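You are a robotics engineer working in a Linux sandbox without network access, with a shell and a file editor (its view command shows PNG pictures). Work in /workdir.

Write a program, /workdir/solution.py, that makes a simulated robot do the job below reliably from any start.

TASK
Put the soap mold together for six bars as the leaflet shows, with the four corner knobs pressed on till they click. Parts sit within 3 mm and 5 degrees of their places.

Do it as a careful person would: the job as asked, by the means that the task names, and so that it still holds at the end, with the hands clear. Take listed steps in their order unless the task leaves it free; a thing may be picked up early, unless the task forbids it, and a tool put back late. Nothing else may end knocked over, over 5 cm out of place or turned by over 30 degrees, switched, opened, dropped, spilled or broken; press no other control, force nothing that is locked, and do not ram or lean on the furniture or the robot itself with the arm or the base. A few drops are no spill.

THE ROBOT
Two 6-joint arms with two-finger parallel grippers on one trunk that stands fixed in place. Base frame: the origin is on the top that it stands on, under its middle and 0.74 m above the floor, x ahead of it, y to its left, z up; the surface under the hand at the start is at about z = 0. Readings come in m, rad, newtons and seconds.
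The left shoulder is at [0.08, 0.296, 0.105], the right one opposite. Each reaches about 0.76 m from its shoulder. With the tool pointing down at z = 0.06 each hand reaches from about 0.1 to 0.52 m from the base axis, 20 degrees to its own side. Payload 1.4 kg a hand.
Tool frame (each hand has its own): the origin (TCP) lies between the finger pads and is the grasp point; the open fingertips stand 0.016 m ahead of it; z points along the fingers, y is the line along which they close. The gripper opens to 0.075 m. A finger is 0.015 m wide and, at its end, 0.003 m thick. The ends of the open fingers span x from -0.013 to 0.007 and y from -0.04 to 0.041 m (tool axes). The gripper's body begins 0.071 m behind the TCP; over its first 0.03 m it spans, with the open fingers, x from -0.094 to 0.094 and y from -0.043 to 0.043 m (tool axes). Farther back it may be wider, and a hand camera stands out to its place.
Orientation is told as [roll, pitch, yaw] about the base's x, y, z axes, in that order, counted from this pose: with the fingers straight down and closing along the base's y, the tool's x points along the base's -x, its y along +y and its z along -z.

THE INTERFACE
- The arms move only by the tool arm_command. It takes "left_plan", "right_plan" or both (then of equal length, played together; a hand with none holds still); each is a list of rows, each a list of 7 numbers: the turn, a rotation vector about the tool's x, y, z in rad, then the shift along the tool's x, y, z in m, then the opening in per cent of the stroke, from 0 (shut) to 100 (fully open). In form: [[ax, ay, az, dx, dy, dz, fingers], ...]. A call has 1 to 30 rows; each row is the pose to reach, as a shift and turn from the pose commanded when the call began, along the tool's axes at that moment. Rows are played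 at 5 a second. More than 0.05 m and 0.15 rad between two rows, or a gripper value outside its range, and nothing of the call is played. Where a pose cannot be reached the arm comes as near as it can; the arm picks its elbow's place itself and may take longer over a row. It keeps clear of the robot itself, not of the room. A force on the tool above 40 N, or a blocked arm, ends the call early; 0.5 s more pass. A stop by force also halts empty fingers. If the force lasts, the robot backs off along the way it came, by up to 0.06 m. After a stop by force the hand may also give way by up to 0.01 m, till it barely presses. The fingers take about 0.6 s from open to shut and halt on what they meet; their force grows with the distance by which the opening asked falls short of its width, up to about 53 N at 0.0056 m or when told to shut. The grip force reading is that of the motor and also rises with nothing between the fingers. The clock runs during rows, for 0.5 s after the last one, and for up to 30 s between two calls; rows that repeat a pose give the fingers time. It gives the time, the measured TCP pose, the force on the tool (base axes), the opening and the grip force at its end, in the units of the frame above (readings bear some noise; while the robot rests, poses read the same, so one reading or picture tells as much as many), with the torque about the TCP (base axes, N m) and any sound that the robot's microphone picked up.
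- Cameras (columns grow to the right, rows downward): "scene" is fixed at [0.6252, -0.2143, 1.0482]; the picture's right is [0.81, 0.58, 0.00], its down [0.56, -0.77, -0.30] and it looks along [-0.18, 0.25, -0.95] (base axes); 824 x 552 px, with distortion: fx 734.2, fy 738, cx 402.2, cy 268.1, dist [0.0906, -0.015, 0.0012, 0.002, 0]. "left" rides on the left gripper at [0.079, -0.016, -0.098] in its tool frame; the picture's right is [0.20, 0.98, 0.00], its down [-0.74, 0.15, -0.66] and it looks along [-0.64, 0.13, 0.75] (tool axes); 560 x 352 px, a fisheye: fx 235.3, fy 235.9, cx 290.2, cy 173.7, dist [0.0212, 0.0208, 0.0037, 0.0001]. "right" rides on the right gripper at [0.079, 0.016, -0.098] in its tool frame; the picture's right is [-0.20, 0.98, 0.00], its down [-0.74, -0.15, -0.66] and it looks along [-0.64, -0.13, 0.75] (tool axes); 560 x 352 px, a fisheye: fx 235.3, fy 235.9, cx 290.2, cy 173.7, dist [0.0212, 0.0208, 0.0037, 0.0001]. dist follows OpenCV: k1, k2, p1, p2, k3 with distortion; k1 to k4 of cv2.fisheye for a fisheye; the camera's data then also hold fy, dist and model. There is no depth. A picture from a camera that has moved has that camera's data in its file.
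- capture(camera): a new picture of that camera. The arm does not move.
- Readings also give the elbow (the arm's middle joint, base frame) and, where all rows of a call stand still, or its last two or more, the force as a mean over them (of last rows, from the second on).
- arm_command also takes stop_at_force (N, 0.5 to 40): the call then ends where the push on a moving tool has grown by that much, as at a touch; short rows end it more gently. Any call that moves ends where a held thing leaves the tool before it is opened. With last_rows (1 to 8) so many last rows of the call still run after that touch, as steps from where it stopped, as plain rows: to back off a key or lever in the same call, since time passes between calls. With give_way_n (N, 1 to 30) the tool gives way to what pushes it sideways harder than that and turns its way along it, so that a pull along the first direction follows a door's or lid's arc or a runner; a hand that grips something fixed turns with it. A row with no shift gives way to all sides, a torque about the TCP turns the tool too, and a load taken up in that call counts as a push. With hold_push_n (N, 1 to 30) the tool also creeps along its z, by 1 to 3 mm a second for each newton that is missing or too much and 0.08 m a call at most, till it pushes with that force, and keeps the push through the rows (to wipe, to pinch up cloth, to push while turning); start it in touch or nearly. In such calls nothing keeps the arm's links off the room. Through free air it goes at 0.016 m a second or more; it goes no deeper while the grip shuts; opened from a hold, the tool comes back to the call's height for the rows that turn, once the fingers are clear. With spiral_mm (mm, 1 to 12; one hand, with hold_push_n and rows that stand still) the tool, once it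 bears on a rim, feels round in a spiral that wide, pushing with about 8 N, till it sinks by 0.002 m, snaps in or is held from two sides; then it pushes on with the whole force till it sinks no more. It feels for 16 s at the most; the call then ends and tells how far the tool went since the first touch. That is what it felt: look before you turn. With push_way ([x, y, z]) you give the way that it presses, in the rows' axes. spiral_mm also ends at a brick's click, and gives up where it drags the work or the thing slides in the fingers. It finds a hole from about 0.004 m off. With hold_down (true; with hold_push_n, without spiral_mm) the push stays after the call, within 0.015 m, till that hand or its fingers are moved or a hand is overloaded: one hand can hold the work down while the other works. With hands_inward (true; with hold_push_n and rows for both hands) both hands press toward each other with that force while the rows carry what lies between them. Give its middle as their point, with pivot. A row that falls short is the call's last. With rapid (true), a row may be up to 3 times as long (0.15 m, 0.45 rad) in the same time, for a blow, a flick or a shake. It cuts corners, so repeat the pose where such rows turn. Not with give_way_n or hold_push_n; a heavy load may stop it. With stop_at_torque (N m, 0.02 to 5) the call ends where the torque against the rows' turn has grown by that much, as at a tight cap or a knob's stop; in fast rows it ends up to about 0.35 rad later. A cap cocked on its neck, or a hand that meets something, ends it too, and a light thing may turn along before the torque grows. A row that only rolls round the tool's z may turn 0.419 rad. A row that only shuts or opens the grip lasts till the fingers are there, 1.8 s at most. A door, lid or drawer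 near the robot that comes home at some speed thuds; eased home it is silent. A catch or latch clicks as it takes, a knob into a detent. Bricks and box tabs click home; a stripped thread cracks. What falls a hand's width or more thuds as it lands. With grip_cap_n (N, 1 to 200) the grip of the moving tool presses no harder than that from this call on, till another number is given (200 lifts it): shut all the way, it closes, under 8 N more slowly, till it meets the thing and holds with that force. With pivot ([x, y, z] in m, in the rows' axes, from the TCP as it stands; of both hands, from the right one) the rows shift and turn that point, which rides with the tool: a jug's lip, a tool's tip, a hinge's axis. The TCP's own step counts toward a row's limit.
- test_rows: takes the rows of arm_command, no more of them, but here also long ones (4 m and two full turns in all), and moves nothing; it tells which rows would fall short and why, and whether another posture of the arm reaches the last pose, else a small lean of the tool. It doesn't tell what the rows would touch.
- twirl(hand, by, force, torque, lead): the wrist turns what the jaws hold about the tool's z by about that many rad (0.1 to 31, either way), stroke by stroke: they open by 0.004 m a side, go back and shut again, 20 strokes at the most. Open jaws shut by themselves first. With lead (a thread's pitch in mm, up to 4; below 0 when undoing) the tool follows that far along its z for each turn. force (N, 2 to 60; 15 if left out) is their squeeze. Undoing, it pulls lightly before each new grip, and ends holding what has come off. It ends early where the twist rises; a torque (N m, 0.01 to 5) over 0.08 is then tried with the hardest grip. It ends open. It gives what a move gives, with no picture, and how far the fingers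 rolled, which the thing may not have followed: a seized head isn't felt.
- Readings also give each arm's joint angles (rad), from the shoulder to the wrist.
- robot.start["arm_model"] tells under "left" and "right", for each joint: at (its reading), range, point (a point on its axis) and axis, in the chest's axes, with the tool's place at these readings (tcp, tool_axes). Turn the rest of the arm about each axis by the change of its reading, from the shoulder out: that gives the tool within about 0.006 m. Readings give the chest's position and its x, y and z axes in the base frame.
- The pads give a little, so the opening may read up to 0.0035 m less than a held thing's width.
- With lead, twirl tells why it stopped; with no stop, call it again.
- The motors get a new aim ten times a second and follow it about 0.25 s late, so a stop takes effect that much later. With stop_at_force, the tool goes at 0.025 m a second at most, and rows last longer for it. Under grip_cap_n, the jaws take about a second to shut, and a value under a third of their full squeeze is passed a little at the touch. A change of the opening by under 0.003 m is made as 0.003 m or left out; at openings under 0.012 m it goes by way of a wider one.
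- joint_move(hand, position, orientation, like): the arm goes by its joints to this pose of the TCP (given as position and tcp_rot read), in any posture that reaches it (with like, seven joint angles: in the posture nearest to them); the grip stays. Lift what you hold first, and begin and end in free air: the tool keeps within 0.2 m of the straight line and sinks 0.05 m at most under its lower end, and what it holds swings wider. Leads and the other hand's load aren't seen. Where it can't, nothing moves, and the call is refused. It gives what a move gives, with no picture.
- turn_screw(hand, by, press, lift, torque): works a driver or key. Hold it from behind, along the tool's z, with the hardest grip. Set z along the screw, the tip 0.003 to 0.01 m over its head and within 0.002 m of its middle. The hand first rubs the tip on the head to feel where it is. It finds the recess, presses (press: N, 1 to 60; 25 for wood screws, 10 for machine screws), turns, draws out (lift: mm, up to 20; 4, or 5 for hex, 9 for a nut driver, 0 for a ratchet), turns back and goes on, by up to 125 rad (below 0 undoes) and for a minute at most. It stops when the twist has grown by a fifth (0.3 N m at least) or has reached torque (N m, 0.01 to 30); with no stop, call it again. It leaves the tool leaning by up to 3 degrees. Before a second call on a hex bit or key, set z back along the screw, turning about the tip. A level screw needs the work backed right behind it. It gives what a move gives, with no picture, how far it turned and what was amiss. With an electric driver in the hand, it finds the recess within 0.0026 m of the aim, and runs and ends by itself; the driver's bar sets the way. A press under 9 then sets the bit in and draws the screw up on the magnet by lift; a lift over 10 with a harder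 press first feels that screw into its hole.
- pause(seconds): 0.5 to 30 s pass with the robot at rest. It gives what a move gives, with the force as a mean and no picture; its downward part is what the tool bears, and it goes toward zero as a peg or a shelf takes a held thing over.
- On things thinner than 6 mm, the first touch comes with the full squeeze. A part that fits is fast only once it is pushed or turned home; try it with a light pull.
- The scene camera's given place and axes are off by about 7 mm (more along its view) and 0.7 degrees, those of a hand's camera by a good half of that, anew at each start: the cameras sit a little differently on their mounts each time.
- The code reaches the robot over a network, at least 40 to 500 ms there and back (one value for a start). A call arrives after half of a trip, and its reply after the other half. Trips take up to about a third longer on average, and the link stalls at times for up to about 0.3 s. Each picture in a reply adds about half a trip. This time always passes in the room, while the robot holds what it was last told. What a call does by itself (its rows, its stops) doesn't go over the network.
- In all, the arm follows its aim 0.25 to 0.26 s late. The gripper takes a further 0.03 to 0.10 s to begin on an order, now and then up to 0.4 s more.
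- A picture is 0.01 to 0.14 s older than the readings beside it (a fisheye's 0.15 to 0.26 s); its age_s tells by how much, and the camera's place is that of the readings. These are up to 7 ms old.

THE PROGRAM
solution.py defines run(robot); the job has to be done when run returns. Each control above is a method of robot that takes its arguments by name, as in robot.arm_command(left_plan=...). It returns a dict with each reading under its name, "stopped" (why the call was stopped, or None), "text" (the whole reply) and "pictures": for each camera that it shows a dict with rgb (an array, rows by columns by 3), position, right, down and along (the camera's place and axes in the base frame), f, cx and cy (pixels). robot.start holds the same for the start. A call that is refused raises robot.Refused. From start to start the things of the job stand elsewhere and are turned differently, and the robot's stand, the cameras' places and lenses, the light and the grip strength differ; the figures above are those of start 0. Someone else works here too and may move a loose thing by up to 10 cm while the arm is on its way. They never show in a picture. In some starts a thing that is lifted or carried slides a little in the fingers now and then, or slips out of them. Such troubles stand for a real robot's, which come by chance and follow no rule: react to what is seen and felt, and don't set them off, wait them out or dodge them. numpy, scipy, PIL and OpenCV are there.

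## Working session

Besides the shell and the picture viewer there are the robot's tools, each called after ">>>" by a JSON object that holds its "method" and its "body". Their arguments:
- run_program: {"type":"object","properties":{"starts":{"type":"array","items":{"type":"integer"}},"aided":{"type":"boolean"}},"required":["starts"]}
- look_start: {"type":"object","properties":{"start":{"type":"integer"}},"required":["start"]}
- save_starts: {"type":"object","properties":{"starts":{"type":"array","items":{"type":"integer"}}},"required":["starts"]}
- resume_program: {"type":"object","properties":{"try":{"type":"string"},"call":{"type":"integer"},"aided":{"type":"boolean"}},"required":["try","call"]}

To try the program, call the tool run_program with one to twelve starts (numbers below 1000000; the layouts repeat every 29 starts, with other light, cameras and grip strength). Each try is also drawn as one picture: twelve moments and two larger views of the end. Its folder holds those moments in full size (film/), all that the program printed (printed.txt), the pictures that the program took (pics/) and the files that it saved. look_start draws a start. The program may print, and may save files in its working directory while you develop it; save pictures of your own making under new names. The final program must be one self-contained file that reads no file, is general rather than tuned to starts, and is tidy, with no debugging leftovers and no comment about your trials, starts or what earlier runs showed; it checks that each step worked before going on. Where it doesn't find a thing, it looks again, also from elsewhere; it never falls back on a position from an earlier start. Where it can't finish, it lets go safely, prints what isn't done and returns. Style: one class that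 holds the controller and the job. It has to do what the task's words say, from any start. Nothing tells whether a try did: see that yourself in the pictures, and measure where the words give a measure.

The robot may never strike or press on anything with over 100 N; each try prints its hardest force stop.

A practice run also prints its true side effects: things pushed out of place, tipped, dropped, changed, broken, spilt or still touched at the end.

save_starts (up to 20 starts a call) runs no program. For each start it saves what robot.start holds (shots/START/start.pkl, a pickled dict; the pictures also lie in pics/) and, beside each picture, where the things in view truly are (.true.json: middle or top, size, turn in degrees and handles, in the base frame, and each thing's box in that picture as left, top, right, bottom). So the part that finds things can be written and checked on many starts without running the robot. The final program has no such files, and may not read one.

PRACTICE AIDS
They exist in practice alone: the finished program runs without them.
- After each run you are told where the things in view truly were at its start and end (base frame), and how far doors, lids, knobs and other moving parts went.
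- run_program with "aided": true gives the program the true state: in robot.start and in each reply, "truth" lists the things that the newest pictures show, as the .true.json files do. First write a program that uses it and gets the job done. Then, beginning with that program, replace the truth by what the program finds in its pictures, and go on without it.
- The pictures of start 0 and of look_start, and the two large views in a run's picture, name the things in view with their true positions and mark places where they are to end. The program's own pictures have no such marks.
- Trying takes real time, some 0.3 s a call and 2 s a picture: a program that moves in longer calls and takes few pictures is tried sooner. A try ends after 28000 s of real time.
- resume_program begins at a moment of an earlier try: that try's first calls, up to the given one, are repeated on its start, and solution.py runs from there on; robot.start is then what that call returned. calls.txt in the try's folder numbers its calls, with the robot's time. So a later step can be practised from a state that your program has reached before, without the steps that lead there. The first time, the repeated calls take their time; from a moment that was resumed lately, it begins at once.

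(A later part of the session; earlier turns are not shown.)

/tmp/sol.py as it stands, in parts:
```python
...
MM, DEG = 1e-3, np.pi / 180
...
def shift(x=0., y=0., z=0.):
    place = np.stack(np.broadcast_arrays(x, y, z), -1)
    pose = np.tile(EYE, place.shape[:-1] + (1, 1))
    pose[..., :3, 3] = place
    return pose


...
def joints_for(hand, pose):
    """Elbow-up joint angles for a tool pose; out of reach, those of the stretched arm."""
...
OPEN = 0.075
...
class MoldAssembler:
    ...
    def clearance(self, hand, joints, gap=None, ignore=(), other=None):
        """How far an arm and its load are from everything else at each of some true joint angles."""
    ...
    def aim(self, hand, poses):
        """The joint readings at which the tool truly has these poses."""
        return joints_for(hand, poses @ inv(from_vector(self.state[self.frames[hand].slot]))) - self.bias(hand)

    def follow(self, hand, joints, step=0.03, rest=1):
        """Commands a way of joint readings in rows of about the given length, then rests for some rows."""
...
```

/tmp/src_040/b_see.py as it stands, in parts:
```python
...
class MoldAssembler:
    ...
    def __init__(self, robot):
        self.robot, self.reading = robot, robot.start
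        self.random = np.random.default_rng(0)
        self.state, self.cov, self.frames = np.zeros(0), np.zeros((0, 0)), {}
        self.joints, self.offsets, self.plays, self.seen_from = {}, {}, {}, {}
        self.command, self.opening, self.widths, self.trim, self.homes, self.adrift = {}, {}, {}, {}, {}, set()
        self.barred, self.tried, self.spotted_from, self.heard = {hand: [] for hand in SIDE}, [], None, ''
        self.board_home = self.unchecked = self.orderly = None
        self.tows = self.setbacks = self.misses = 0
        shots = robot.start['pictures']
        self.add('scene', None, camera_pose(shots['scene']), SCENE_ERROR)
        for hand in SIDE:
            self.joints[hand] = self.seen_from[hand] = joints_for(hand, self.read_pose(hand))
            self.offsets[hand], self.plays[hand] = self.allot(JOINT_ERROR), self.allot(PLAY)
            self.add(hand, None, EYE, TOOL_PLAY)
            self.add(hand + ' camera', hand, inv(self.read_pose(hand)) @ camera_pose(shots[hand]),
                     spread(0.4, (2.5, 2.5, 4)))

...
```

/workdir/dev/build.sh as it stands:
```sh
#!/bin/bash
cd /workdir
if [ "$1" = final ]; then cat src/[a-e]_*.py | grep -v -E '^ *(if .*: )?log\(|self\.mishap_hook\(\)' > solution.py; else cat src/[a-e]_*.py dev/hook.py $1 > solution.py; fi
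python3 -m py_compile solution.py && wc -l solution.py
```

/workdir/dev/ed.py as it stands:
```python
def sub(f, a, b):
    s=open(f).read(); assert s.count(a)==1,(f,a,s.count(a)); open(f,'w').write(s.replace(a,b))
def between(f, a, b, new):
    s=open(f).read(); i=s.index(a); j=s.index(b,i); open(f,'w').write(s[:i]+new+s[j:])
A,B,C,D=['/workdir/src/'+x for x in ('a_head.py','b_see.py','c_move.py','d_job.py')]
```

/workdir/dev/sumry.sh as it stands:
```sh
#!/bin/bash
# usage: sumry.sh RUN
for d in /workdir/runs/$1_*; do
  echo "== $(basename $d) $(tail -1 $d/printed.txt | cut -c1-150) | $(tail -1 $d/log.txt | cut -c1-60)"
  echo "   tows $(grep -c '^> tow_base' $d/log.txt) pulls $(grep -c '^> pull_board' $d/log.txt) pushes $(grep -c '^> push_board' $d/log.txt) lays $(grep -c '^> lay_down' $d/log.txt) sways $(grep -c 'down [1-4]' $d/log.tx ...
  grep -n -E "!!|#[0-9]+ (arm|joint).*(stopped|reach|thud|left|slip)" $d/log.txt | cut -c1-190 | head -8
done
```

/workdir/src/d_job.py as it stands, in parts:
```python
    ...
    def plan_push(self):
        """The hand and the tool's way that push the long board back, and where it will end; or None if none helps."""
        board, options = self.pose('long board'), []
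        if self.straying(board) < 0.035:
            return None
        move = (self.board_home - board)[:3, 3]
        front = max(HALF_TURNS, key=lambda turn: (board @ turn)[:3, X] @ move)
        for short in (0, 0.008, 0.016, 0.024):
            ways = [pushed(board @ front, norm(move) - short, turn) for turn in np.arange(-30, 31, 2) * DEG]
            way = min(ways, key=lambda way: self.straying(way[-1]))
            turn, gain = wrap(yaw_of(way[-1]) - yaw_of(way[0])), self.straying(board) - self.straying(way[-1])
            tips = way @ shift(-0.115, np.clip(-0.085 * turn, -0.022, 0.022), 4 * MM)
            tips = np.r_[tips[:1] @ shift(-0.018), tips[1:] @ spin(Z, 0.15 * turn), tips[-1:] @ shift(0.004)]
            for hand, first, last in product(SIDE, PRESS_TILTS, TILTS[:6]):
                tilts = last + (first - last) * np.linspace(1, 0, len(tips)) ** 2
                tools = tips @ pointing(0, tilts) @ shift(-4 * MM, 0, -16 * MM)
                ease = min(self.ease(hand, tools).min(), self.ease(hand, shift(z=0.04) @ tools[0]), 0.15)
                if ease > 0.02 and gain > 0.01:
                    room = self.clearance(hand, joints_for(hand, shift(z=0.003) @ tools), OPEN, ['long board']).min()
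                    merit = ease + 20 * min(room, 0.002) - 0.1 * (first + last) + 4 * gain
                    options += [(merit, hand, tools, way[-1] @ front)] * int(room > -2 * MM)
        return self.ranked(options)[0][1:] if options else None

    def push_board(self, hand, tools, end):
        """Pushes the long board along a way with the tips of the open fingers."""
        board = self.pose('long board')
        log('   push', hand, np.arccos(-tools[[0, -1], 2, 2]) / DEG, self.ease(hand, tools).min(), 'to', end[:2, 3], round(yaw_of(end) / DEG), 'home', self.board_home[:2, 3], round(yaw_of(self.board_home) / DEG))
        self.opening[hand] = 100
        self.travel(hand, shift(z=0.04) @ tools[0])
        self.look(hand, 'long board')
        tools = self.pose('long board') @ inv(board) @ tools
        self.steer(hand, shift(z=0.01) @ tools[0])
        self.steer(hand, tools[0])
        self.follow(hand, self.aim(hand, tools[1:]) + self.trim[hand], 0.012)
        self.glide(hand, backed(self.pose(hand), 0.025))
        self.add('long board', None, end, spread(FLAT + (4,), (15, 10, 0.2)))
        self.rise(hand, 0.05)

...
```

View /tmp/v.jpg

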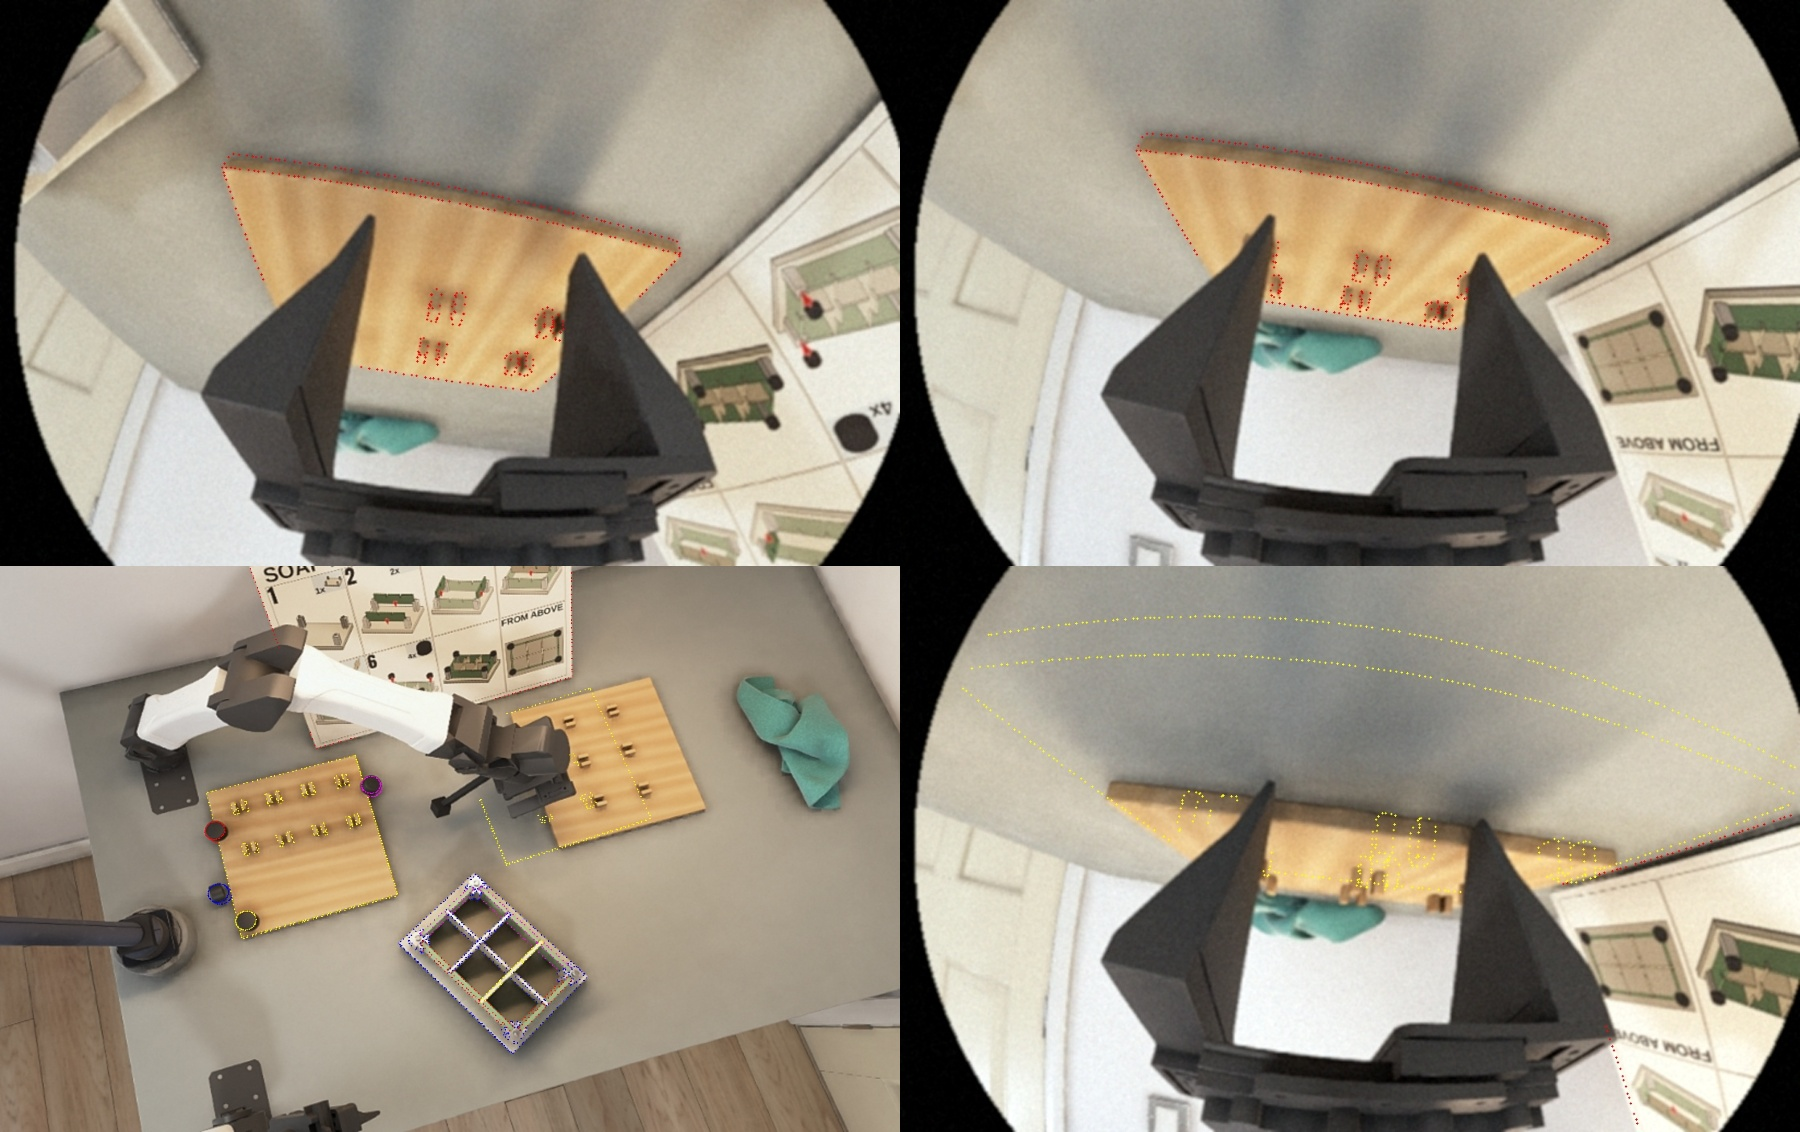

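```bash
cd /workdir/dev; python3 - <<'EOF'
from ed import *
sub(B,"self.tows = self.setbacks = self.misses = 0","self.tows = self.pushes = self.setbacks = self.misses = 0")
sub(D,"""        move = (self.board_home - board)[:3, 3]
""","""        move = (self.board_home - board)[:3, 3]
        height = max(4 - 1.5 * self.pushes, 1) * MM  # fingertips that are too high slide over the board
""")
sub(D,"np.clip(-0.085 * turn, -0.022, 0.022), 4 * MM)","np.clip(-0.085 * turn, -0.022, 0.022), height)")
sub(D,"""                    room = self.clearance(hand, joints_for(hand, shift(z=0.003) @ tools), OPEN, ['long board']).min()
""","""                    joints = joints_for(hand, shift(z=0.007 - height) @ tools)
                    room = self.clearance(hand, joints, OPEN, ['long board']).min()
""")
sub(D,"""        self.follow(hand, self.aim(hand, tools[1:]) + self.trim[hand], 0.012)
""","""        self.follow(hand, self.aim(hand, tools[1:]) + self.trim[hand], 0.012)
        self.pushes += 1
""")
EOF
cd ..; dev/build.sh; python3 -c "print([(s, s%29) for s in range(475,493)])"
```

```text
2345 solution.py
[(475, 11), (476, 12), (477, 13), (478, 14), (479, 15), (480, 16), (481, 17), (482, 18), (483, 19), (484, 20), (485, 21), (486, 22), (487, 23), (488, 24), (489, 25), (490, 26), (491, 27), (492, 28)]
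```

>>> {"method": "run_program", "body": {"starts": [475,476,477,478,479,480,481,482,483,485,486,487]}}

```text
start 475: the program ran to its end; ended at 979 s after 501 calls; force stops 0; side effects: none; picture: runs/041_start475/film.png
truly, at the start (base frame, m): soap mold base middle [0.454, 0.086, 0.042], turned 101.0 degrees; long mold wall middle [0.75, 0.024, 0.035], turned -11.0 degrees; short mold wall middle [0.153, 0.138, 0.035], turned 90.0 degrees; cross divider middle [0.257, 0.138, 0.045], turned 90.0 degrees; long mold wall middle [0.764, 0.092, 0.035], turned -11.0 degrees; short mold wall middle [0.205, 0.138, 0.035], turned 90.0 degrees; cross divider middle [0.309, 0.138, 0.045], turned 90.0 degrees; long divider middle [0.777, 0.161, 0.035], turned -11.0 degrees; corner knob middle [0.153, 0.028, 0.019], turned 0.0 degrees; corner knob middle [0.099, 0.109, 0.014], turned 26.0 degrees; corner knob middle [0.257, 0.028, 0.019], turned 0.0 degrees; corner knob middle [0.309, 0.028, 0.019], turned 0.0 degrees; soap mold leaflet middle [0.488, 0.352, 0.133], turned 0.0 degrees; parts board middle [0.225, 0.093, 0.012], turned 0.0 degrees; parts board middle [0.763, 0.087, 0.012], turned -11.0 degrees
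truly, at the end (base frame, m): soap mold base middle [0.491, -0.147, 0.042], turned 104.0 degrees; long mold wall middle [0.546, -0.133, 0.047], turned -76.0 degrees; short mold wall middle [0.513, -0.234, 0.047], turned 14.0 degrees; cross divider middle [0.498, -0.175, 0.057], turned 14.0 degrees; long mold wall middle [0.436, -0.16, 0.047], turned -76.0 degrees; short mold wall middle [0.469, -0.059, 0.047], turned 14.0 degrees; cross divider middle [0.485, -0.118, 0.057], turned 14.0 degrees; long divider middle [0.491, -0.146, 0.047], turned -76.0 degrees; corner knob middle [0.458, -0.247, 0.081], turned -62.0 degrees; corner knob middle [0.523, -0.046, 0.081], turned 61.0 degrees; corner knob middle [0.414, -0.073, 0.081], turned -33.0 degrees; corner knob middle [0.567, -0.22, 0.081], turned -41.0 degrees; soap mold leaflet middle [0.488, 0.352, 0.133], turned 0.0 degrees; parts board middle [0.21, 0.087, 0.012], turned -4.0 degrees
The mold is put together.

start 476: the program ran to its end; ended at 849 s after 454 calls; force stops 0; side effects: none; picture: runs/041_start476/film.png
truly, at the start (base frame, m): soap mold base middle [0.485, -0.003, 0.042], turned 120.0 degrees; long mold wall middle [0.785, 0.03, 0.035], turned 3.0 degrees; short mold wall middle [0.153, 0.138, 0.035], turned 90.0 degrees; cross divider middle [0.257, 0.138, 0.045], turned 90.0 degrees; long mold wall middle [0.781, 0.1, 0.035], turned 3.0 degrees; short mold wall middle [0.205, 0.138, 0.035], turned 90.0 degrees; cross divider middle [0.309, 0.138, 0.045], turned 90.0 degrees; long divider middle [0.777, 0.17, 0.035], turned 3.0 degrees; corner knob middle [0.118, 0.088, 0.019], turned 108.0 degrees; corner knob middle [0.205, 0.058, 0.019], turned -160.0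 degrees; corner knob middle [0.095, 0.176, 0.009], turned 26.0 degrees; corner knob middle [0.309, 0.028, 0.019], turned 0.0 degrees; soap mold leaflet middle [0.502, 0.343, 0.133], turned -3.0 degrees; parts board middle [0.225, 0.093, 0.012], turned 0.0 degrees; parts board middle [0.781, 0.095, 0.012], turned 3.0 degrees
truly, at the end (base frame, m): soap mold base middle [0.416, -0.149, 0.042], turned 160.0 degrees; long mold wall middle [0.396, -0.202, 0.047], turned -21.0 degrees; short mold wall middle [0.331, -0.117, 0.047], turned 70.0 degrees; cross divider middle [0.388, -0.139, 0.057], turned 70.0 degrees; long mold wall middle [0.435, -0.097, 0.047], turned -21.0 degrees; short mold wall middle [0.501, -0.18, 0.047], turned 69.0 degrees; cross divider middle [0.442, -0.16, 0.057], turned 70.0 degrees; long divider middle [0.415, -0.149, 0.047], turned -20.0 degrees; corner knob middle [0.481, -0.233, 0.081], turned 13.0 degrees; corner knob middle [0.351, -0.065, 0.081], turned 175.0 degrees; corner knob middle [0.52, -0.128, 0.081], turned 63.0 degrees; corner knob middle [0.312, -0.17, 0.081], turned -21.0 degrees; soap mold leaflet middle [0.502, 0.343, 0.133], turned -3.0 degrees; parts board middle [0.225, 0.093, 0.012], turned 0.0 degrees
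The mold is put together.

start 477: the program ran to its end; ended at 943 s after 482 calls; force stops 0; side effects: none; picture: runs/041_start477/film.png
truly, at the start (base frame, m): soap mold base middle [0.48, 0.008, 0.042], turned -106.0 degrees; long mold wall middle [0.758, 0.029, 0.035], turned 9.0 degrees; short mold wall middle [0.153, 0.138, 0.035], turned 90.0 degrees; cross divider middle [0.257, 0.138, 0.045], turned 90.0 degrees; long mold wall middle [0.747, 0.098, 0.035], turned 9.0 degrees; short mold wall middle [0.205, 0.138, 0.035], turned 90.0 degrees; cross divider middle [0.309, 0.138, 0.045], turned 90.0 degrees; long divider middle [0.736, 0.167, 0.035], turned 9.0 degrees; corner knob middle [0.117, 0.181, 0.019], turned -150.0 degrees; corner knob middle [0.249, 0.036, 0.019], turned 72.0 degrees; corner knob middle [0.09, 0.079, 0.014], turned -87.0 degrees; corner knob middle [0.348, -0.007, 0.015], turned 71.0 degrees; soap mold leaflet middle [0.5, 0.343, 0.133], turned 0.0 degrees; parts board middle [0.225, 0.093, 0.012], turned 0.0 degrees; parts board middle [0.748, 0.093, 0.012], turned 9.0 degrees
truly, at the end (base frame, m): soap mold base middle [0.443, -0.142, 0.042], turned -57.0 degrees; long mold wall middle [0.49, -0.112, 0.047], turned -57.0 degrees; short mold wall middle [0.393, -0.067, 0.047], turned 33.0 degrees; cross divider middle [0.426, -0.119, 0.057], turned 33.0 degrees; long mold wall middle [0.396, -0.174, 0.047], turned -57.0 degrees; short mold wall middle [0.492, -0.217, 0.047], turned 34.0 degrees; cross divider middle [0.459, -0.167, 0.057], turned 33.0 degrees; long divider middle [0.442, -0.143, 0.047], turned -57.0 degrees; corner knob middle [0.44, -0.036, 0.081], turned 101.0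 degrees; corner knob middle [0.445, -0.248, 0.081], turned 12.0 degrees; corner knob middle [0.539, -0.186, 0.081], turned -75.0 degrees; corner knob middle [0.346, -0.098, 0.081], turned -14.0 degrees; soap mold leaflet middle [0.5, 0.343, 0.133], turned 0.0 degrees; parts board middle [0.222, 0.092, 0.012], turned -1.0 degrees
The mold is put together.

start 478: the program ran to its end; ended at 840 s after 461 calls; force stops 0; side effects: none; picture: runs/041_start478/film.png
truly, at the start (base frame, m): soap mold base middle [0.516, 0.002, 0.042], turned 92.0 degrees; long mold wall middle [0.735, 0.038, 0.035], turned -3.0 degrees; short mold wall middle [0.153, 0.138, 0.035], turned 90.0 degrees; cross divider middle [0.257, 0.138, 0.045], turned 90.0 degrees; long mold wall middle [0.739, 0.108, 0.035], turned -3.0 degrees; short mold wall middle [0.205, 0.138, 0.035], turned 90.0 degrees; cross divider middle [0.309, 0.138, 0.045], turned 90.0 degrees; long divider middle [0.743, 0.177, 0.035], turned -3.0 degrees; corner knob middle [0.142, 0.055, 0.019], turned 89.0 degrees; corner knob middle [0.101, -0.001, 0.015], turned -45.0 degrees; corner knob middle [0.208, 0.031, 0.019], turned 1.0 degrees; corner knob middle [0.349, 0.052, 0.015], turned 85.0 degrees; soap mold leaflet middle [0.479, 0.348, 0.133], turned 0.0 degrees; parts board middle [0.225, 0.093, 0.012], turned 0.0 degrees; parts board middle [0.739, 0.103, 0.012], turned -3.0 degrees
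truly, at the end (base frame, m): soap mold base middle [0.424, -0.145, 0.042], turned 117.0 degrees; long mold wall middle [0.474, -0.119, 0.047], turned -63.0 degrees; short mold wall middle [0.382, -0.065, 0.047], turned 27.0 degrees; cross divider middle [0.41, -0.119, 0.057], turned 27.0 degrees; long mold wall middle [0.373, -0.171, 0.047], turned -63.0 degrees; short mold wall middle [0.465, -0.226, 0.047], turned 27.0 degrees; cross divider middle [0.437, -0.171, 0.057], turned 27.0 degrees; long divider middle [0.424, -0.145, 0.047], turned -63.0 degrees; corner knob middle [0.333, -0.091, 0.081], turned 51.0 degrees; corner knob middle [0.515, -0.2, 0.081], turned -51.0 degrees; corner knob middle [0.433, -0.04, 0.081], turned -28.0 degrees; corner knob middle [0.415, -0.251, 0.081], turned 61.0 degrees; soap mold leaflet middle [0.479, 0.348, 0.133], turned 0.0 degrees; parts board middle [0.22, 0.091, 0.012], turned -2.0 degrees
The mold is put together.

start 479: the program ran to its end; ended at 761 s after 425 calls; force stops 0; side effects: none; picture: runs/041_start479/film.png
truly, at the start (base frame, m): soap mold base middle [0.493, 0.009, 0.042], turned -179.0 degrees; long mold wall middle [0.761, 0.032, 0.035], turned -4.0 degrees; short mold wall middle [0.153, 0.138, 0.035], turned 90.0 degrees; cross divider middle [0.257, 0.138, 0.045], turned 90.0 degrees; long mold wall middle [0.766, 0.102, 0.035], turned -4.0 degrees; short mold wall middle [0.205, 0.138, 0.035], turned 90.0 degrees; cross divider middle [0.309, 0.138, 0.045], turned 90.0 degrees; long divider middle [0.77, 0.171, 0.035], turned -4.0 degrees; corner knob middle [0.121, 0.054, 0.019], turned 92.0 degrees; corner knob middle [0.205, 0.028, 0.019], turned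 0.0 degrees; corner knob middle [0.257, 0.028, 0.019], turned 0.0 degrees; corner knob middle [0.309, 0.028, 0.019], turned 0.0 degrees; soap mold leaflet middle [0.405, 0.347, 0.133], turned 2.0 degrees; parts board middle [0.225, 0.093, 0.012], turned 0.0 degrees; parts board middle [0.765, 0.097, 0.012], turned -4.0 degrees
truly, at the end (base frame, m): soap mold base middle [0.443, -0.168, 0.042], turned 126.0 degrees; long mold wall middle [0.489, -0.135, 0.047], turned -54.0 degrees; short mold wall middle [0.39, -0.094, 0.047], turned 36.0 degrees; cross divider middle [0.426, -0.144, 0.057], turned 36.0 degrees; long mold wall middle [0.398, -0.201, 0.047], turned -54.0 degrees; short mold wall middle [0.497, -0.24, 0.047], turned 36.0 degrees; cross divider middle [0.462, -0.191, 0.057], turned 36.0 degrees; long divider middle [0.444, -0.168, 0.047], turned -54.0 degrees; corner knob middle [0.345, -0.128, 0.081], turned 54.0 degrees; corner knob middle [0.451, -0.273, 0.081], turned -57.0 degrees; corner knob middle [0.435, -0.062, 0.081], turned -19.0 degrees; corner knob middle [0.542, -0.207, 0.081], turned -52.0 degrees; soap mold leaflet middle [0.405, 0.347, 0.133], turned 2.0 degrees; parts board middle [0.224, 0.093, 0.012], turned 0.0 degrees
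The mold is put together.

start 480: the program ran to its end; ended at 1049 s after 481 calls; force stops 0; side effects: none; picture: runs/041_start480/film.png
truly, at the start (base frame, m): soap mold base middle [0.515, 0.082, 0.042], turned -2.0 degrees; long mold wall middle [0.762, 0.029, 0.035], turned -2.0 degrees; short mold wall middle [0.153, 0.138, 0.035], turned 90.0 degrees; cross divider middle [0.257, 0.138, 0.045], turned 90.0 degrees; long mold wall middle [0.764, 0.099, 0.035], turned -2.0 degrees; short mold wall middle [0.205, 0.138, 0.035], turned 90.0 degrees; cross divider middle [0.309, 0.138, 0.045], turned 90.0 degrees; long divider middle [0.767, 0.169, 0.035], turned -2.0 degrees; corner knob middle [0.139, 0.036, 0.019], turned 137.0 degrees; corner knob middle [0.115, 0.094, 0.019], turned 82.0 degrees; corner knob middle [0.257, 0.028, 0.019], turned 0.0 degrees; corner knob middle [0.362, 0.018, 0.014], turned 115.0 degrees; soap mold leaflet middle [0.474, 0.342, 0.133], turned -2.0 degrees; parts board middle [0.225, 0.093, 0.012], turned 0.0 degrees; parts board middle [0.764, 0.094, 0.012], turned -2.0 degrees
truly, at the end (base frame, m): soap mold base middle [0.456, -0.171, 0.042], turned -66.0 degrees; long mold wall middle [0.508, -0.148, 0.047], turned -66.0 degrees; short mold wall middle [0.418, -0.089, 0.047], turned 24.0 degrees; cross divider middle [0.444, -0.144, 0.057], turned 24.0 degrees; long mold wall middle [0.405, -0.194, 0.047], turned -66.0 degrees; short mold wall middle [0.494, -0.253, 0.047], turned 25.0 degrees; cross divider middle [0.47, -0.197, 0.057], turned 24.0 degrees; long divider middle [0.457, -0.171, 0.047], turned -65.0 degrees; corner knob middle [0.368, -0.112, 0.081], turned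 95.0 degrees; corner knob middle [0.545, -0.23, 0.081], turned 11.0 degrees; corner knob middle [0.47, -0.066, 0.081], turned -39.0 degrees; corner knob middle [0.443, -0.276, 0.081], turned 10.0 degrees; soap mold leaflet middle [0.474, 0.342, 0.133], turned -2.0 degrees; parts board middle [0.225, 0.093, 0.012], turned 0.0 degrees
The mold is put together.

start 481: the program ran to its end; ended at 910 s after 446 calls; force stops 0; side effects: none; picture: runs/041_start481/film.png
truly, at the start (base frame, m): soap mold base middle [0.503, 0.065, 0.042], turned 90.0 degrees; long mold wall middle [0.743, 0.039, 0.035], turned -2.0 degrees; short mold wall middle [0.152, 0.113, 0.035], turned 95.0 degrees; cross divider middle [0.255, 0.123, 0.045], turned 95.0 degrees; long mold wall middle [0.745, 0.109, 0.035], turned -2.0 degrees; short mold wall middle [0.203, 0.118, 0.035], turned 95.0 degrees; cross divider middle [0.307, 0.128, 0.045], turned 95.0 degrees; long divider middle [0.748, 0.179, 0.035], turned -2.0 degrees; corner knob middle [0.1, 0.117, 0.015], turned 163.0 degrees; corner knob middle [0.128, 0.003, 0.019], turned -27.0 degrees; corner knob middle [0.321, 0.02, 0.019], turned -88.0 degrees; corner knob middle [0.361, 0.12, 0.014], turned 107.0 degrees; soap mold leaflet middle [0.497, 0.347, 0.133], turned 0.0 degrees; parts board middle [0.227, 0.075, 0.012], turned 5.0 degrees; parts board middle [0.745, 0.104, 0.012], turned -2.0 degrees
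truly, at the end (base frame, m): soap mold base middle [0.433, -0.16, 0.042], turned 125.0 degrees; long mold wall middle [0.479, -0.128, 0.047], turned -55.0 degrees; short mold wall middle [0.381, -0.086, 0.047], turned 35.0 degrees; cross divider middle [0.416, -0.136, 0.057], turned 35.0 degrees; long mold wall middle [0.387, -0.192, 0.047], turned -56.0 degrees; short mold wall middle [0.483, -0.235, 0.047], turned 34.0 degrees; cross divider middle [0.45, -0.184, 0.057], turned 35.0 degrees; long divider middle [0.433, -0.16, 0.047], turned -55.0 degrees; corner knob middle [0.437, -0.266, 0.081], turned 156.0 degrees; corner knob middle [0.335, -0.118, 0.081], turned -75.0 degrees; corner knob middle [0.53, -0.203, 0.081], turned -145.0 degrees; corner knob middle [0.428, -0.054, 0.081], turned 84.0 degrees; soap mold leaflet middle [0.497, 0.347, 0.133], turned 0.0 degrees; parts board middle [0.206, 0.062, 0.012], turned -3.0 degrees
The mold is put together.

start 482: the program ran to its end; ended at 901 s after 477 calls; force stops 0; side effects: none; picture: runs/041_start482/film.png
truly, at the start (base frame, m): soap mold base middle [0.505, 0.035, 0.042], turned -111.0 degrees; long mold wall middle [0.786, 0.028, 0.035], turned -2.0 degrees; short mold wall middle [0.153, 0.138, 0.035], turned 90.0 degrees; cross divider middle [0.257, 0.138, 0.045], turned 90.0 degrees; long mold wall middle [0.788, 0.098, 0.035], turned -2.0 degrees; short mold wall middle [0.205, 0.138, 0.035], turned 90.0 degrees; cross divider middle [0.309, 0.138, 0.045], turned 90.0 degrees; long divider middle [0.79, 0.168, 0.035], turned -2.0 degrees; corner knob middle [0.101, 0.082, 0.015], turned 26.0 degrees; corner knob middle [0.202, 0.058, 0.019], turned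 -100.0 degrees; corner knob middle [0.171, 0.221, 0.015], turned -104.0 degrees; corner knob middle [0.257, 0.037, 0.019], turned -171.0 degrees; soap mold leaflet middle [0.584, 0.343, 0.133], turned 1.0 degrees; parts board middle [0.225, 0.093, 0.012], turned 0.0 degrees; parts board middle [0.788, 0.093, 0.012], turned -2.0 degrees
truly, at the end (base frame, m): soap mold base middle [0.424, -0.184, 0.042], turned -53.0 degrees; long mold wall middle [0.379, -0.219, 0.047], turned -53.0 degrees; short mold wall middle [0.37, -0.112, 0.047], turned 37.0 degrees; cross divider middle [0.406, -0.161, 0.057], turned 37.0 degrees; long mold wall middle [0.469, -0.15, 0.047], turned -53.0 degrees; short mold wall middle [0.477, -0.257, 0.047], turned 37.0 degrees; cross divider middle [0.441, -0.209, 0.057], turned 37.0 degrees; long divider middle [0.424, -0.185, 0.047], turned -53.0 degrees; corner knob middle [0.414, -0.079, 0.081], turned -42.0 degrees; corner knob middle [0.433, -0.29, 0.081], turned -160.0 degrees; corner knob middle [0.523, -0.222, 0.081], turned -101.0 degrees; corner knob middle [0.325, -0.146, 0.081], turned 141.0 degrees; parts board middle [0.213, 0.089, 0.012], turned -5.0 degrees; soap mold leaflet middle [0.584, 0.343, 0.133], turned 1.0 degrees
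The mold is put together.

start 483: the program ran to its end; ended at 849 s after 459 calls; force stops 0; side effects: none; picture: runs/041_start483/film.png
truly, at the start (base frame, m): soap mold base middle [0.505, 0.094, 0.042], turned 170.0 degrees; long mold wall middle [0.795, 0.041, 0.035], turned 1.0 degrees; short mold wall middle [0.153, 0.138, 0.035], turned 90.0 degrees; cross divider middle [0.257, 0.138, 0.045], turned 90.0 degrees; long mold wall middle [0.794, 0.111, 0.035], turned 1.0 degrees; short mold wall middle [0.205, 0.138, 0.035], turned 90.0 degrees; cross divider middle [0.309, 0.138, 0.045], turned 90.0 degrees; long divider middle [0.793, 0.181, 0.035], turned 1.0 degrees; corner knob middle [0.134, 0.056, 0.019], turned -69.0 degrees; corner knob middle [0.35, 0.208, 0.014], turned 14.0 degrees; corner knob middle [0.22, 0.023, 0.019], turned -90.0 degrees; corner knob middle [0.309, 0.028, 0.019], turned 0.0 degrees; soap mold leaflet middle [0.529, 0.347, 0.133], turned 0.0 degrees; parts board middle [0.225, 0.093, 0.012], turned 0.0 degrees; parts board middle [0.794, 0.106, 0.012], turned 1.0 degrees
truly, at the end (base frame, m): soap mold base middle [0.375, -0.193, 0.042], turned 146.0 degrees; long mold wall middle [0.344, -0.24, 0.047], turned -34.0 degrees; short mold wall middle [0.301, -0.142, 0.047], turned 56.0 degrees; cross divider middle [0.352, -0.177, 0.057], turned 56.0 degrees; long mold wall middle [0.407, -0.147, 0.047], turned -34.0 degrees; short mold wall middle [0.45, -0.244, 0.047], turned 56.0 degrees; cross divider middle [0.4, -0.21, 0.057], turned 56.0 degrees; long divider middle [0.376, -0.194, 0.047], turned -34.0 degrees; corner knob middle [0.269, -0.189, 0.081], turned -129.0 degrees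; corner knob middle [0.481, -0.197, 0.081], turned -41.0 degrees; corner knob middle [0.332, -0.096, 0.081], turned -116.0 degrees; corner knob middle [0.418, -0.29, 0.081], turned -62.0 degrees; parts board middle [0.224, 0.093, 0.012], turned 0.0 degrees; soap mold leaflet middle [0.529, 0.347, 0.133], turned 0.0 degrees
The mold is put together.

start 485: the program ran to its end; ended at 1054 s after 540 calls; force stops 0; side effects: none; picture: runs/041_start485/film.png
truly, at the start (base frame, m): soap mold base middle [0.503, 0.062, 0.042], turned 57.0 degrees; long mold wall middle [0.762, 0.024, 0.035], turned -8.0 degrees; short mold wall middle [0.17, 0.137, 0.035], turned 92.0 degrees; cross divider middle [0.274, 0.14, 0.045], turned 92.0 degrees; long mold wall middle [0.772, 0.093, 0.035], turned -8.0 degrees; short mold wall middle [0.222, 0.138, 0.035], turned 92.0 degrees; cross divider middle [0.326, 0.142, 0.045], turned 92.0 degrees; long divider middle [0.781, 0.162, 0.035], turned -8.0 degrees; corner knob middle [0.218, 0.045, 0.019], turned -80.0 degrees; corner knob middle [0.118, 0.215, 0.014], turned -67.0 degrees; corner knob middle [0.123, 0.016, 0.015], turned 121.0 degrees; corner knob middle [0.33, 0.032, 0.019], turned 2.0 degrees; soap mold leaflet middle [0.489, 0.341, 0.133], turned 0.0 degrees; parts board middle [0.243, 0.094, 0.012], turned 2.0 degrees; parts board middle [0.771, 0.088, 0.012], turned -8.0 degrees
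truly, at the end (base frame, m): soap mold base middle [0.447, -0.166, 0.042], turned 108.0 degrees; long mold wall middle [0.501, -0.148, 0.047], turned -72.0 degrees; short mold wall middle [0.476, -0.251, 0.047], turned 18.0 degrees; cross divider middle [0.457, -0.193, 0.057], turned 18.0 degrees; long mold wall middle [0.393, -0.182, 0.047], turned -72.0 degrees; short mold wall middle [0.419, -0.079, 0.047], turned 18.0 degrees; cross divider middle [0.439, -0.137, 0.057], turned 18.0 degrees; long divider middle [0.448, -0.165, 0.047], turned -72.0 degrees; corner knob middle [0.422, -0.268, 0.081], turned -146.0 degrees; corner knob middle [0.473, -0.063, 0.081], turned -21.0 degrees; corner knob middle [0.366, -0.097, 0.081], turned -106.0 degrees; corner knob middle [0.528, -0.234, 0.081], turned -55.0 degrees; soap mold leaflet middle [0.489, 0.341, 0.133], turned 0.0 degrees; parts board middle [0.245, 0.091, 0.012], turned 1.0 degrees
The mold is put together.

start 486: the program ran to its end; ended at 736 s after 385 calls; force stops 0; side effects: none; picture: runs/041_start486/film.png
truly, at the start (base frame, m): soap mold base middle [0.331, 0.217, 0.042], turned 20.0 degrees; long mold wall middle [0.335, -0.107, 0.035], turned -90.0 degrees; short mold wall middle [0.438, 0.547, 0.035], turned 0.0 degrees; cross divider middle [0.438, 0.443, 0.045], turned 0.0 degrees; long mold wall middle [0.405, -0.107, 0.035], turned -90.0 degrees; short mold wall middle [0.438, 0.495, 0.035], turned 0.0 degrees; cross divider middle [0.438, 0.391, 0.045], turned 0.0 degrees; long divider middle [0.475, -0.106, 0.035], turned -90.0 degrees; corner knob middle [0.379, 0.585, 0.019], turned -70.0 degrees; corner knob middle [0.295, 0.614, 0.014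], turned 176.0 degrees; corner knob middle [0.352, 0.506, 0.019], turned 71.0 degrees; corner knob middle [0.31, 0.367, 0.019], turned -13.0 degrees; teal washcloth middle [0.355, -0.28, 0.023], its own corners [[0.35, -0.289, 0.003], [0.463, -0.302, 0.005], [0.404, -0.333, 0.036], [0.226, -0.307, 0.003]], 26% lying open; parts board middle [0.4, -0.107, 0.012], turned -90.0 degrees; parts board middle [0.393, 0.475, 0.012], turned -90.0 degrees
truly, at the end (base frame, m): soap mold base middle [0.331, 0.217, 0.042], turned 20.0 degrees; long mold wall middle [0.35, 0.164, 0.047], turned 20.0 degrees; short mold wall middle [0.246, 0.186, 0.047], turned -70.0 degrees; cross divider middle [0.304, 0.207, 0.057], turned -70.0 degrees; long mold wall middle [0.312, 0.27, 0.047], turned 20.0 degrees; short mold wall middle [0.416, 0.247, 0.047], turned -70.0 degrees; cross divider middle [0.359, 0.228, 0.057], turned -70.0 degrees; long divider middle [0.331, 0.217, 0.047], turned 20.0 degrees; corner knob middle [0.265, 0.134, 0.081], turned -155.0 degrees; corner knob middle [0.397, 0.3, 0.081], turned 168.0 degrees; corner knob middle [0.435, 0.195, 0.081], turned 20.0 degrees; corner knob middle [0.227, 0.24, 0.081], turned -23.0 degrees; teal washcloth middle [0.355, -0.28, 0.023], its own corners [[0.35, -0.289, 0.003], [0.463, -0.302, 0.005], [0.404, -0.333, 0.036], [0.226, -0.307, 0.003]], 26% lying open; parts board middle [0.393, 0.475, 0.012], turned -90.0 degrees; parts board middle [0.4, -0.107, 0.012], turned -90.0 degrees
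The mold is put together.

start 487: the program ran to its end; ended at 846 s after 417 calls; force stops 0; side effects: none; picture: runs/041_start487/film.png
truly, at the start (base frame, m): soap mold base middle [0.492, 0.102, 0.042], turned -13.0 degrees; long mold wall middle [0.762, 0.028, 0.035], turned 5.0 degrees; short mold wall middle [0.153, 0.138, 0.035], turned 90.0 degrees; cross divider middle [0.257, 0.138, 0.045], turned 90.0 degrees; long mold wall middle [0.756, 0.097, 0.035], turned 5.0 degrees; short mold wall middle [0.205, 0.138, 0.035], turned 90.0 degrees; cross divider middle [0.309, 0.138, 0.045], turned 90.0 degrees; long divider middle [0.75, 0.167, 0.035], turned 5.0 degrees; corner knob middle [0.13, 0.003, 0.019], turned 109.0 degrees; corner knob middle [0.205, 0.028, 0.019], turned 0.0 degrees; corner knob middle [0.113, 0.085, 0.019], turned 24.0 degrees; corner knob middle [0.309, 0.028, 0.019], turned 0.0 degrees; soap mold leaflet middle [0.501, 0.345, 0.133], turned -1.0 degrees; parts board middle [0.225, 0.093, 0.012], turned 0.0 degrees; parts board middle [0.756, 0.092, 0.012], turned 5.0 degrees
truly, at the end (base frame, m): soap mold base middle [0.412, -0.159, 0.042], turned -35.0 degrees; long mold wall middle [0.38, -0.205, 0.047], turned -35.0 degrees; short mold wall middle [0.338, -0.108, 0.047], turned 55.0 degrees; cross divider middle [0.388, -0.142, 0.057], turned 55.0 degrees; long mold wall middle [0.443, -0.113, 0.047], turned -35.0 degrees; short mold wall middle [0.487, -0.211, 0.047], turned 55.0 degrees; cross divider middle [0.436, -0.175, 0.057], turned 55.0 degrees; long divider middle [0.411, -0.159, 0.047], turned -35.0 degrees; corner knob middle [0.306, -0.154, 0.081], turned 63.0 degrees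; corner knob middle [0.37, -0.062, 0.081], turned -19.0 degrees; corner knob middle [0.454, -0.257, 0.081], turned -48.0 degrees; corner knob middle [0.518, -0.165, 0.081], turned -37.0 degrees; soap mold leaflet middle [0.501, 0.345, 0.133], turned -1.0 degrees; parts board middle [0.225, 0.093, 0.012], turned 0.0 degrees
The mold is put together.
```

```bash
cd /workdir; cp -r src /tmp/src_041; dev/sumry.sh 041 2>&1 | cut -c1-250 | head -120
```

```text
== 041_start475 The mold is put together. | rss 392 calls 501 clock 978.5 cpu 131.438624737
   tows 2 pulls 1 pushes 1 lays 1 sways 7 press 16 20 20 20  ends 0.3 -1.2 -0.6 -0.5 0.4 0.6 0.8 -0.1 0.6  0.6 
16:   #18 arm_command stopped in row 24 (right hand): the held thing left the tool; the commanded pose is now the measured one []
17:!! mishap the right arm was stopped: stopped in row 24 (right hand): the held thing left the tool; the commanded pose is now the measured one
381:   #425 arm_command None ["left hand out of reach, approached as far as the arm can: row 27 (row 27: the arm would meet the robot's body; short by 0.008 m and 0.017 rad)"]
382:!! mishap the left arm was stopped: it cannot go there
399:   #437 arm_command None ["left hand out of reach, approached as far as the arm can: row 27 (row 27: the arm would meet the robot's body; short by 0.005 m and 0.017 rad)"]
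400:!! mishap the left arm was stopped: it cannot go there
== 041_start476 The mold is put together. | rss 386 calls 454 clock 848.8 cpu 103.609608073
   tows 3 pulls 1 pushes 1 lays 1 sways 3 press 16 20 16 20  ends  0.3  -0.1 -0.1 0.5 0.5 0.7 1.2 0.6 0.3 
25:!! mishap the base is not where it was expected
== 041_start477 The mold is put together. | rss 327 calls 482 clock 942.7 cpu 108.801914562
   tows 1 pulls 1 pushes 1 lays 1 sways 2 press 24 20 16 16  ends  0.6 0.3 -0.7 0.1 0.5 0.6 0.8 0.3 0.7 0.1 
315:   #353 arm_command None ["left hand out of reach, approached as far as the arm can: row 28 (row 28: the arm would meet the robot's body; short by 0.008 m and 0.017 rad)"]
320:   #358 arm_command None ["left hand out of reach, approached as far as the arm can: row 3 (row 3: the arm would meet the robot's body; short by 0.007 m and 0.0 rad)"]
321:!! mishap the left arm was stopped: it cannot go there
370:   #412 arm_command None ["left hand out of reach, approached as far as the arm can: row 2 (row 2: the arm would meet the robot's body; short by 0.003 m and 0.0 rad)"]
371:!! mishap the left arm was stopped: it cannot go there
375:   #418 arm_command None ["left hand out of reach, approached as far as the arm can: row 1 (row 1: the arm would meet the robot's body; short by 0.007 m and 0.0 rad)"]
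376:!! mishap the left arm was stopped: it cannot go there
== 041_start478 The mold is put together. | rss 383 calls 461 clock 840.0 cpu 106.907118899
   tows 1 pulls 1 pushes 1 lays 2 sways 7 press 16 24 20 16  ends -0.1 0.1 -0.4 -0.7  0.6 0.7  0.1 0.7 -0.4 
== 041_start479 The mold is put together. | rss 332 calls 425 clock 760.9 cpu 92.08304679
   tows 1 pulls 1 pushes 1 lays 0 sways 8 press 20 16 24 20  ends 0.5 0.4 -0.2 -0.6 0.7 0.7 1.3 0.9 0.7 0.8 0.3 
== 041_start480 The mold is put together. | rss 335 calls 481 clock 1048.3 cpu 119.613264621
   tows 2 pulls 1 pushes 1 lays 1 sways 14 press 20 20 20 16  ends 0.4 0.1 0.5 -0.7 -0.3 0.6   -0.4 -0.2 -0.6 
16:   #18 arm_command None ['left hand out of reach, approached as far as the arm can: row 1 (row 1: the arm is stretched; short by 0.0 m and 0.07 rad)']
== 041_start481 The mold is put together. | rss 354 calls 446 clock 909.8 cpu 103.821455471
   tows 1 pulls 1 pushes 1 lays 2 sways 1 press 16 16 20 16  ends  0.2 -0.6 -0.3 -0.5 0.7 0.9 0.8 0.4 0.5 0.4 
== 041_start482 The mold is put together. | rss 406 calls 477 clock 900.6 cpu 108.9332062
   tows 1 pulls 1 pushes 1 lays 2 sways 8 press 20 20 24 16  ends 0.2  0.2 1.6 0.7  0.4 1.1 0.4 0.3 0.1 
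== 041_start483 The mold is put together. | rss 321 calls 459 clock 848.5 cpu 105.597771158
   tows 2 pulls 1 pushes 1 lays 1 sways 6 press 24 16 20 24  ends 0.4 -0.6 -0.1 -0.3 -0.2 0.9 0.5 0.5 0.9 -0.1 0.2 
== 041_start485 The mold is put together. | rss 389 calls 540 clock 1053.1 cpu 125.012061671
   tows 1 pulls 1 pushes 1 lays 2 sways 8 press 24 12 24 20  ends -0.2 0.6 0.1 -0.7  0.8 1.1 0.4 0.8 -0.2 0.4 
389:!! mishap no hand gets at the knob 0
413:!! mishap the left hand does not get at the knob 0
== 041_start486 The mold is put together. | rss 313 calls 385 clock 735.3 cpu 75.269725967
   tows 0 pulls 0 pushes 0 lays 1 sways 3 press 16 24 16 24  ends 1.3 0.1  0.5 0.3  0.5 0.1 -0.1 -0.1 0.3 
== 041_start487 The mold is put together. | rss 315 calls 417 clock 845.0 cpu 92.527302585
   tows 2 pulls 1 pushes 1 lays 0 sways 1 press 20 20 20 16  ends  0.1 -0.5 0.2 0.1 0.6 0.8 0.9 0.4 0.2  
```

```bash
cd /workdir; sed -n 366,440p runs/041_start485/log.txt | grep -v -E "scene:|~~~|down [0-9]" | cut -c1-190; ls runs/041_start485 | grep '^m'
```

```text
> put_on #407 t=830 ['right', 'knob 3']
  #409 t=836 right camera: base=0.83/128 long_wall_0=0.86/168 long_divider_2=0.98/55 short_wall_0=0.94/78 cross_divider_2=0.84/72 cross_divider_3=0.95/41
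  #412 t=839 right camera: base=0.82/130 long_wall_0=0.87/173 long_divider_2=0.98/73 short_wall_0=0.94/87 cross_divider_2=0.89/81 cross_divider_3=0.91/57
   aligned [ 0.2 -0.4 -0.   0.1  0.5 16.1]
   #422 arm_command None ['heard: snap']
   pressed 24 True [ 0.8  1.4 -0.4 -4.   2.1 -8.2] [-1.3, -0.7, 20.7]
  #426 t=861 right camera: knob_3=0.95/130 base=0.81/76 long_wall_0=0.83/147 long_divider_2=0.96/36 short_wall_0=0.95/54 cross_divider_2=0.87/53
   end knob 3 [ 0.3  0.3 -0.   0.1 -0.1 -0.2]
> survey #426 t=861 []
   at base [ 0.435 -0.175] 106 | long board [0.771 0.066] -2 | short board [0.237 0.092] -1 knobs 1
> fit_knob #428 t=867 []
> inspect #428 t=867 ['knob 0']
  #431 t=881 right camera: short_board=0.74/295
     rests 0/8:2 88/15:9 88/15:11 88/15:8 88/15:11 88/15:9 88/15:12 0/18:7 88/25:4 88/25:3 88/25:12 88/25:5 88/25:0 88/25:1 32/15:6 32/15:5
  #431 t=881 right camera: knob_0=0.60/107
     black 0.56
   knob plan knob 0 0 None [0.115 0.214 0.025] [0.514 0.857 0.036]
!! mishap no hand gets at the knob 0
> withdraw #433 t=881 ['left']
> withdraw #433 t=881 ['right']
> survey #439 t=893 []
   at base [ 0.435 -0.175] 106 | long board [0.771 0.066] -2 | short board [0.237 0.092] -1 knobs 1
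> fit_knob #442 t=905 []
> inspect #442 t=905 ['knob 0']
  #444 t=915 left camera: short_board=0.67/260
     rests 0/8:13 88/15:1 88/15:0 88/15:1 88/15:3 88/15:8 88/15:5 0/18:12 88/25:1 88/25:1 88/25:-3 88/25:-0 88/25:2 88/25:1 32/15:13 32/15:4
  #444 t=915 left camera: knob_0=0.79/63
     black 0.28
     face 0.96 51.787594 [-0.24  0.1   0.97]
   knob plan knob 0 0 None [0.119 0.217 0.009] [ 0. -0.  1.]
  #446 t=921 left camera: knob_0=0.46/116 base=0.71/89 short_board=0.71/261
     face 0.96 41.163097 [-0.17 -0.07  0.98]
> reach_for #446 t=921 ['left', 'knob 0', 0.046, 0.05]
  #448 t=923 left camera: knob_0=0.46/115 base=0.70/88 short_board=0.74/263
  #450 t=925 left camera: knob_0=0.62/129
     reach miss [-2.7 -0.1  3.3]
!! mishap the left hand does not get at the knob 0
    self.reach_for(hand, part, grip, gap, height)    r = f(self, *a, **k)
> withdraw #456 t=931 ['left']
   #461 test_rows None ['left hand would fall short: row 1 (row 1: joint 4 at its end (1 is at the shoulder); short by 0.004 m and 0.0 rad; no clear posture reaches the last pose from here; 
   #465 test_rows None ['left hand would fall short: row 1 (row 1: joint 4 at its end (1 is at the shoulder); short by 0.05 m and 0.0 rad; no clear posture reaches the last pose from here; i
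   #466 test_rows None ['left hand would fall short: row 1 (row 1: joint 4 at its end (1 is at the shoulder); short by 0.049 m and 0.0 rad; no clear posture reaches the last pose from here; 
   #467 test_rows None ['left hand would fall short: row 1 (row 1: joint 4 at its end (1 is at the shoulder); short by 0.051 m and 0.0 rad; no clear posture reaches the last pose from here; 
   #468 test_rows None ['left hand would fall short: row 1 (row 1: joint 4 at its end (1 is at the shoulder); short by 0.058 m and 0.0 rad; no clear posture reaches the last pose from here; 
   #469 test_rows None ['left hand would fall short: row 1 (row 1: joint 4 at its end (1 is at the shoulder); short by 0.057 m and 0.0 rad; no clear posture reaches the last pose from here; 
   #470 test_rows None ['left hand would fall short: row 1 (row 1: joint 4 at its end (1 is at the shoulder); short by 0.052 m and 0.0 rad; no clear posture reaches the last pose from here; 
   #471 test_rows None ['left hand would fall short: row 1 (row 1: joint 4 at its end (1 is at the shoulder); short by 0.057 m and 0.0 rad; no clear posture reaches the last pose from here; 
   #472 test_rows None ['left hand would fall short: row 1 (row 1: joint 4 at its end (1 is at the shoulder); short by 0.052 m and 0.0 rad; no clear posture reaches the last pose from here; 
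   #473 test_rows None ['left hand would fall short: row 1 (row 1: joint 4 at its end (1 is at the shoulder); short by 0.062 m and 0.0 rad; no clear posture reaches the last pose from here; 
   #474 test_rows None ['left hand would fall short: row 1 (row 1: joint 4 at its end (1 is at the shoulder); short by 0.063 m and 0.0 rad; no clear posture reaches the last pose from here; 
   #475 test_rows None ['left hand would fall short: row 1 (row 1: joint 4 at its end (1 is at the shoulder); short by 0.056 m and 0.0 rad; no clear posture reaches the last pose from here; 
   #476 test_rows None ['left hand would fall short: row 1 (row 1: joint 4 at its end (1 is at the shoulder); short by 0.051 m and 0.0 rad; no clear posture reaches the last pose from here; 
   #477 test_rows None ['left hand would fall short: row 1 (row 1: joint 4 at its end (1 is at the shoulder); short by 0.057 m and 0.0 rad; no clear posture reaches the last pose from here; 
   #478 test_rows None ['left hand would fall short: row 1 (row 1: joint 4 at its end (1 is at the shoulder); short by 0.059 m and 0.0 rad; no clear posture reaches the last pose from here; 
   #479 test_rows None ['left hand would fall short: row 1 (row 1: joint 4 at its end (1 is at the shoulder); short by 0.051 m and 0.0 rad; no clear posture reaches the last pose from here; 
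   #480 test_rows None ['left hand would fall short: row 1 (row 1: joint 4 at its end (1 is at the shoulder); short by 0.053 m and 0.0 rad; no clear posture reaches the last pose from here; 
   #481 test_rows None ['left hand would fall short: row 1 (row 1: joint 4 at its end (1 is at the shoulder); short by 0.057 m and 0.0 rad; no clear posture reaches the last pose from here; 
   #482 test_rows None ['left hand would fall short: row 1 (row 1: joint 4 at its end (1 is at the shoulder); short by 0.053 m and 0.0 rad; no clear posture reaches the last pose from here)'
   #483 test_rows None ['left hand would fall short: row 1 (row 1: joint 4 at its end (1 is at the shoulder); short by 0.059 m and 0.0 rad; no clear posture reaches the last pose from here; 
   #484 test_rows None ['left hand would fall short: row 1 (row 1: joint 4 at its end (1 is at the shoulder); short by 0.059 m and 0.0 rad; no clear posture reaches the last pose from here)'
   #485 test_rows None ['left hand would fall short: row 1 (row 1: joint 4 at its end (1 is at the shoulder); short by 0.059 m and 0.0 rad; no clear posture reaches the last pose from here)'
   #486 test_rows None ['left hand would fall short: row 1 (row 1: joint 4 at its end (1 is at the shoulder); short by 0.059 m and 0.0 rad; no clear posture reaches the last pose from here; 
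   #487 test_rows None ['left hand would fall short: row 1 (row 1: joint 4 at its end (1 is at the shoulder); short by 0.064 m and 0.0 rad; no clear posture reaches the last pose from here)'
   #488 test_rows None ['left hand would fall short: row 1 (row 1: joint 4 at its end (1 is at the shoulder); short by 0.064 m and 0.0 rad; no clear posture reaches the last pose from here; 
m432_scene.jpg
m433_right.jpg
m455_scene.jpg
m456_left.jpg
```

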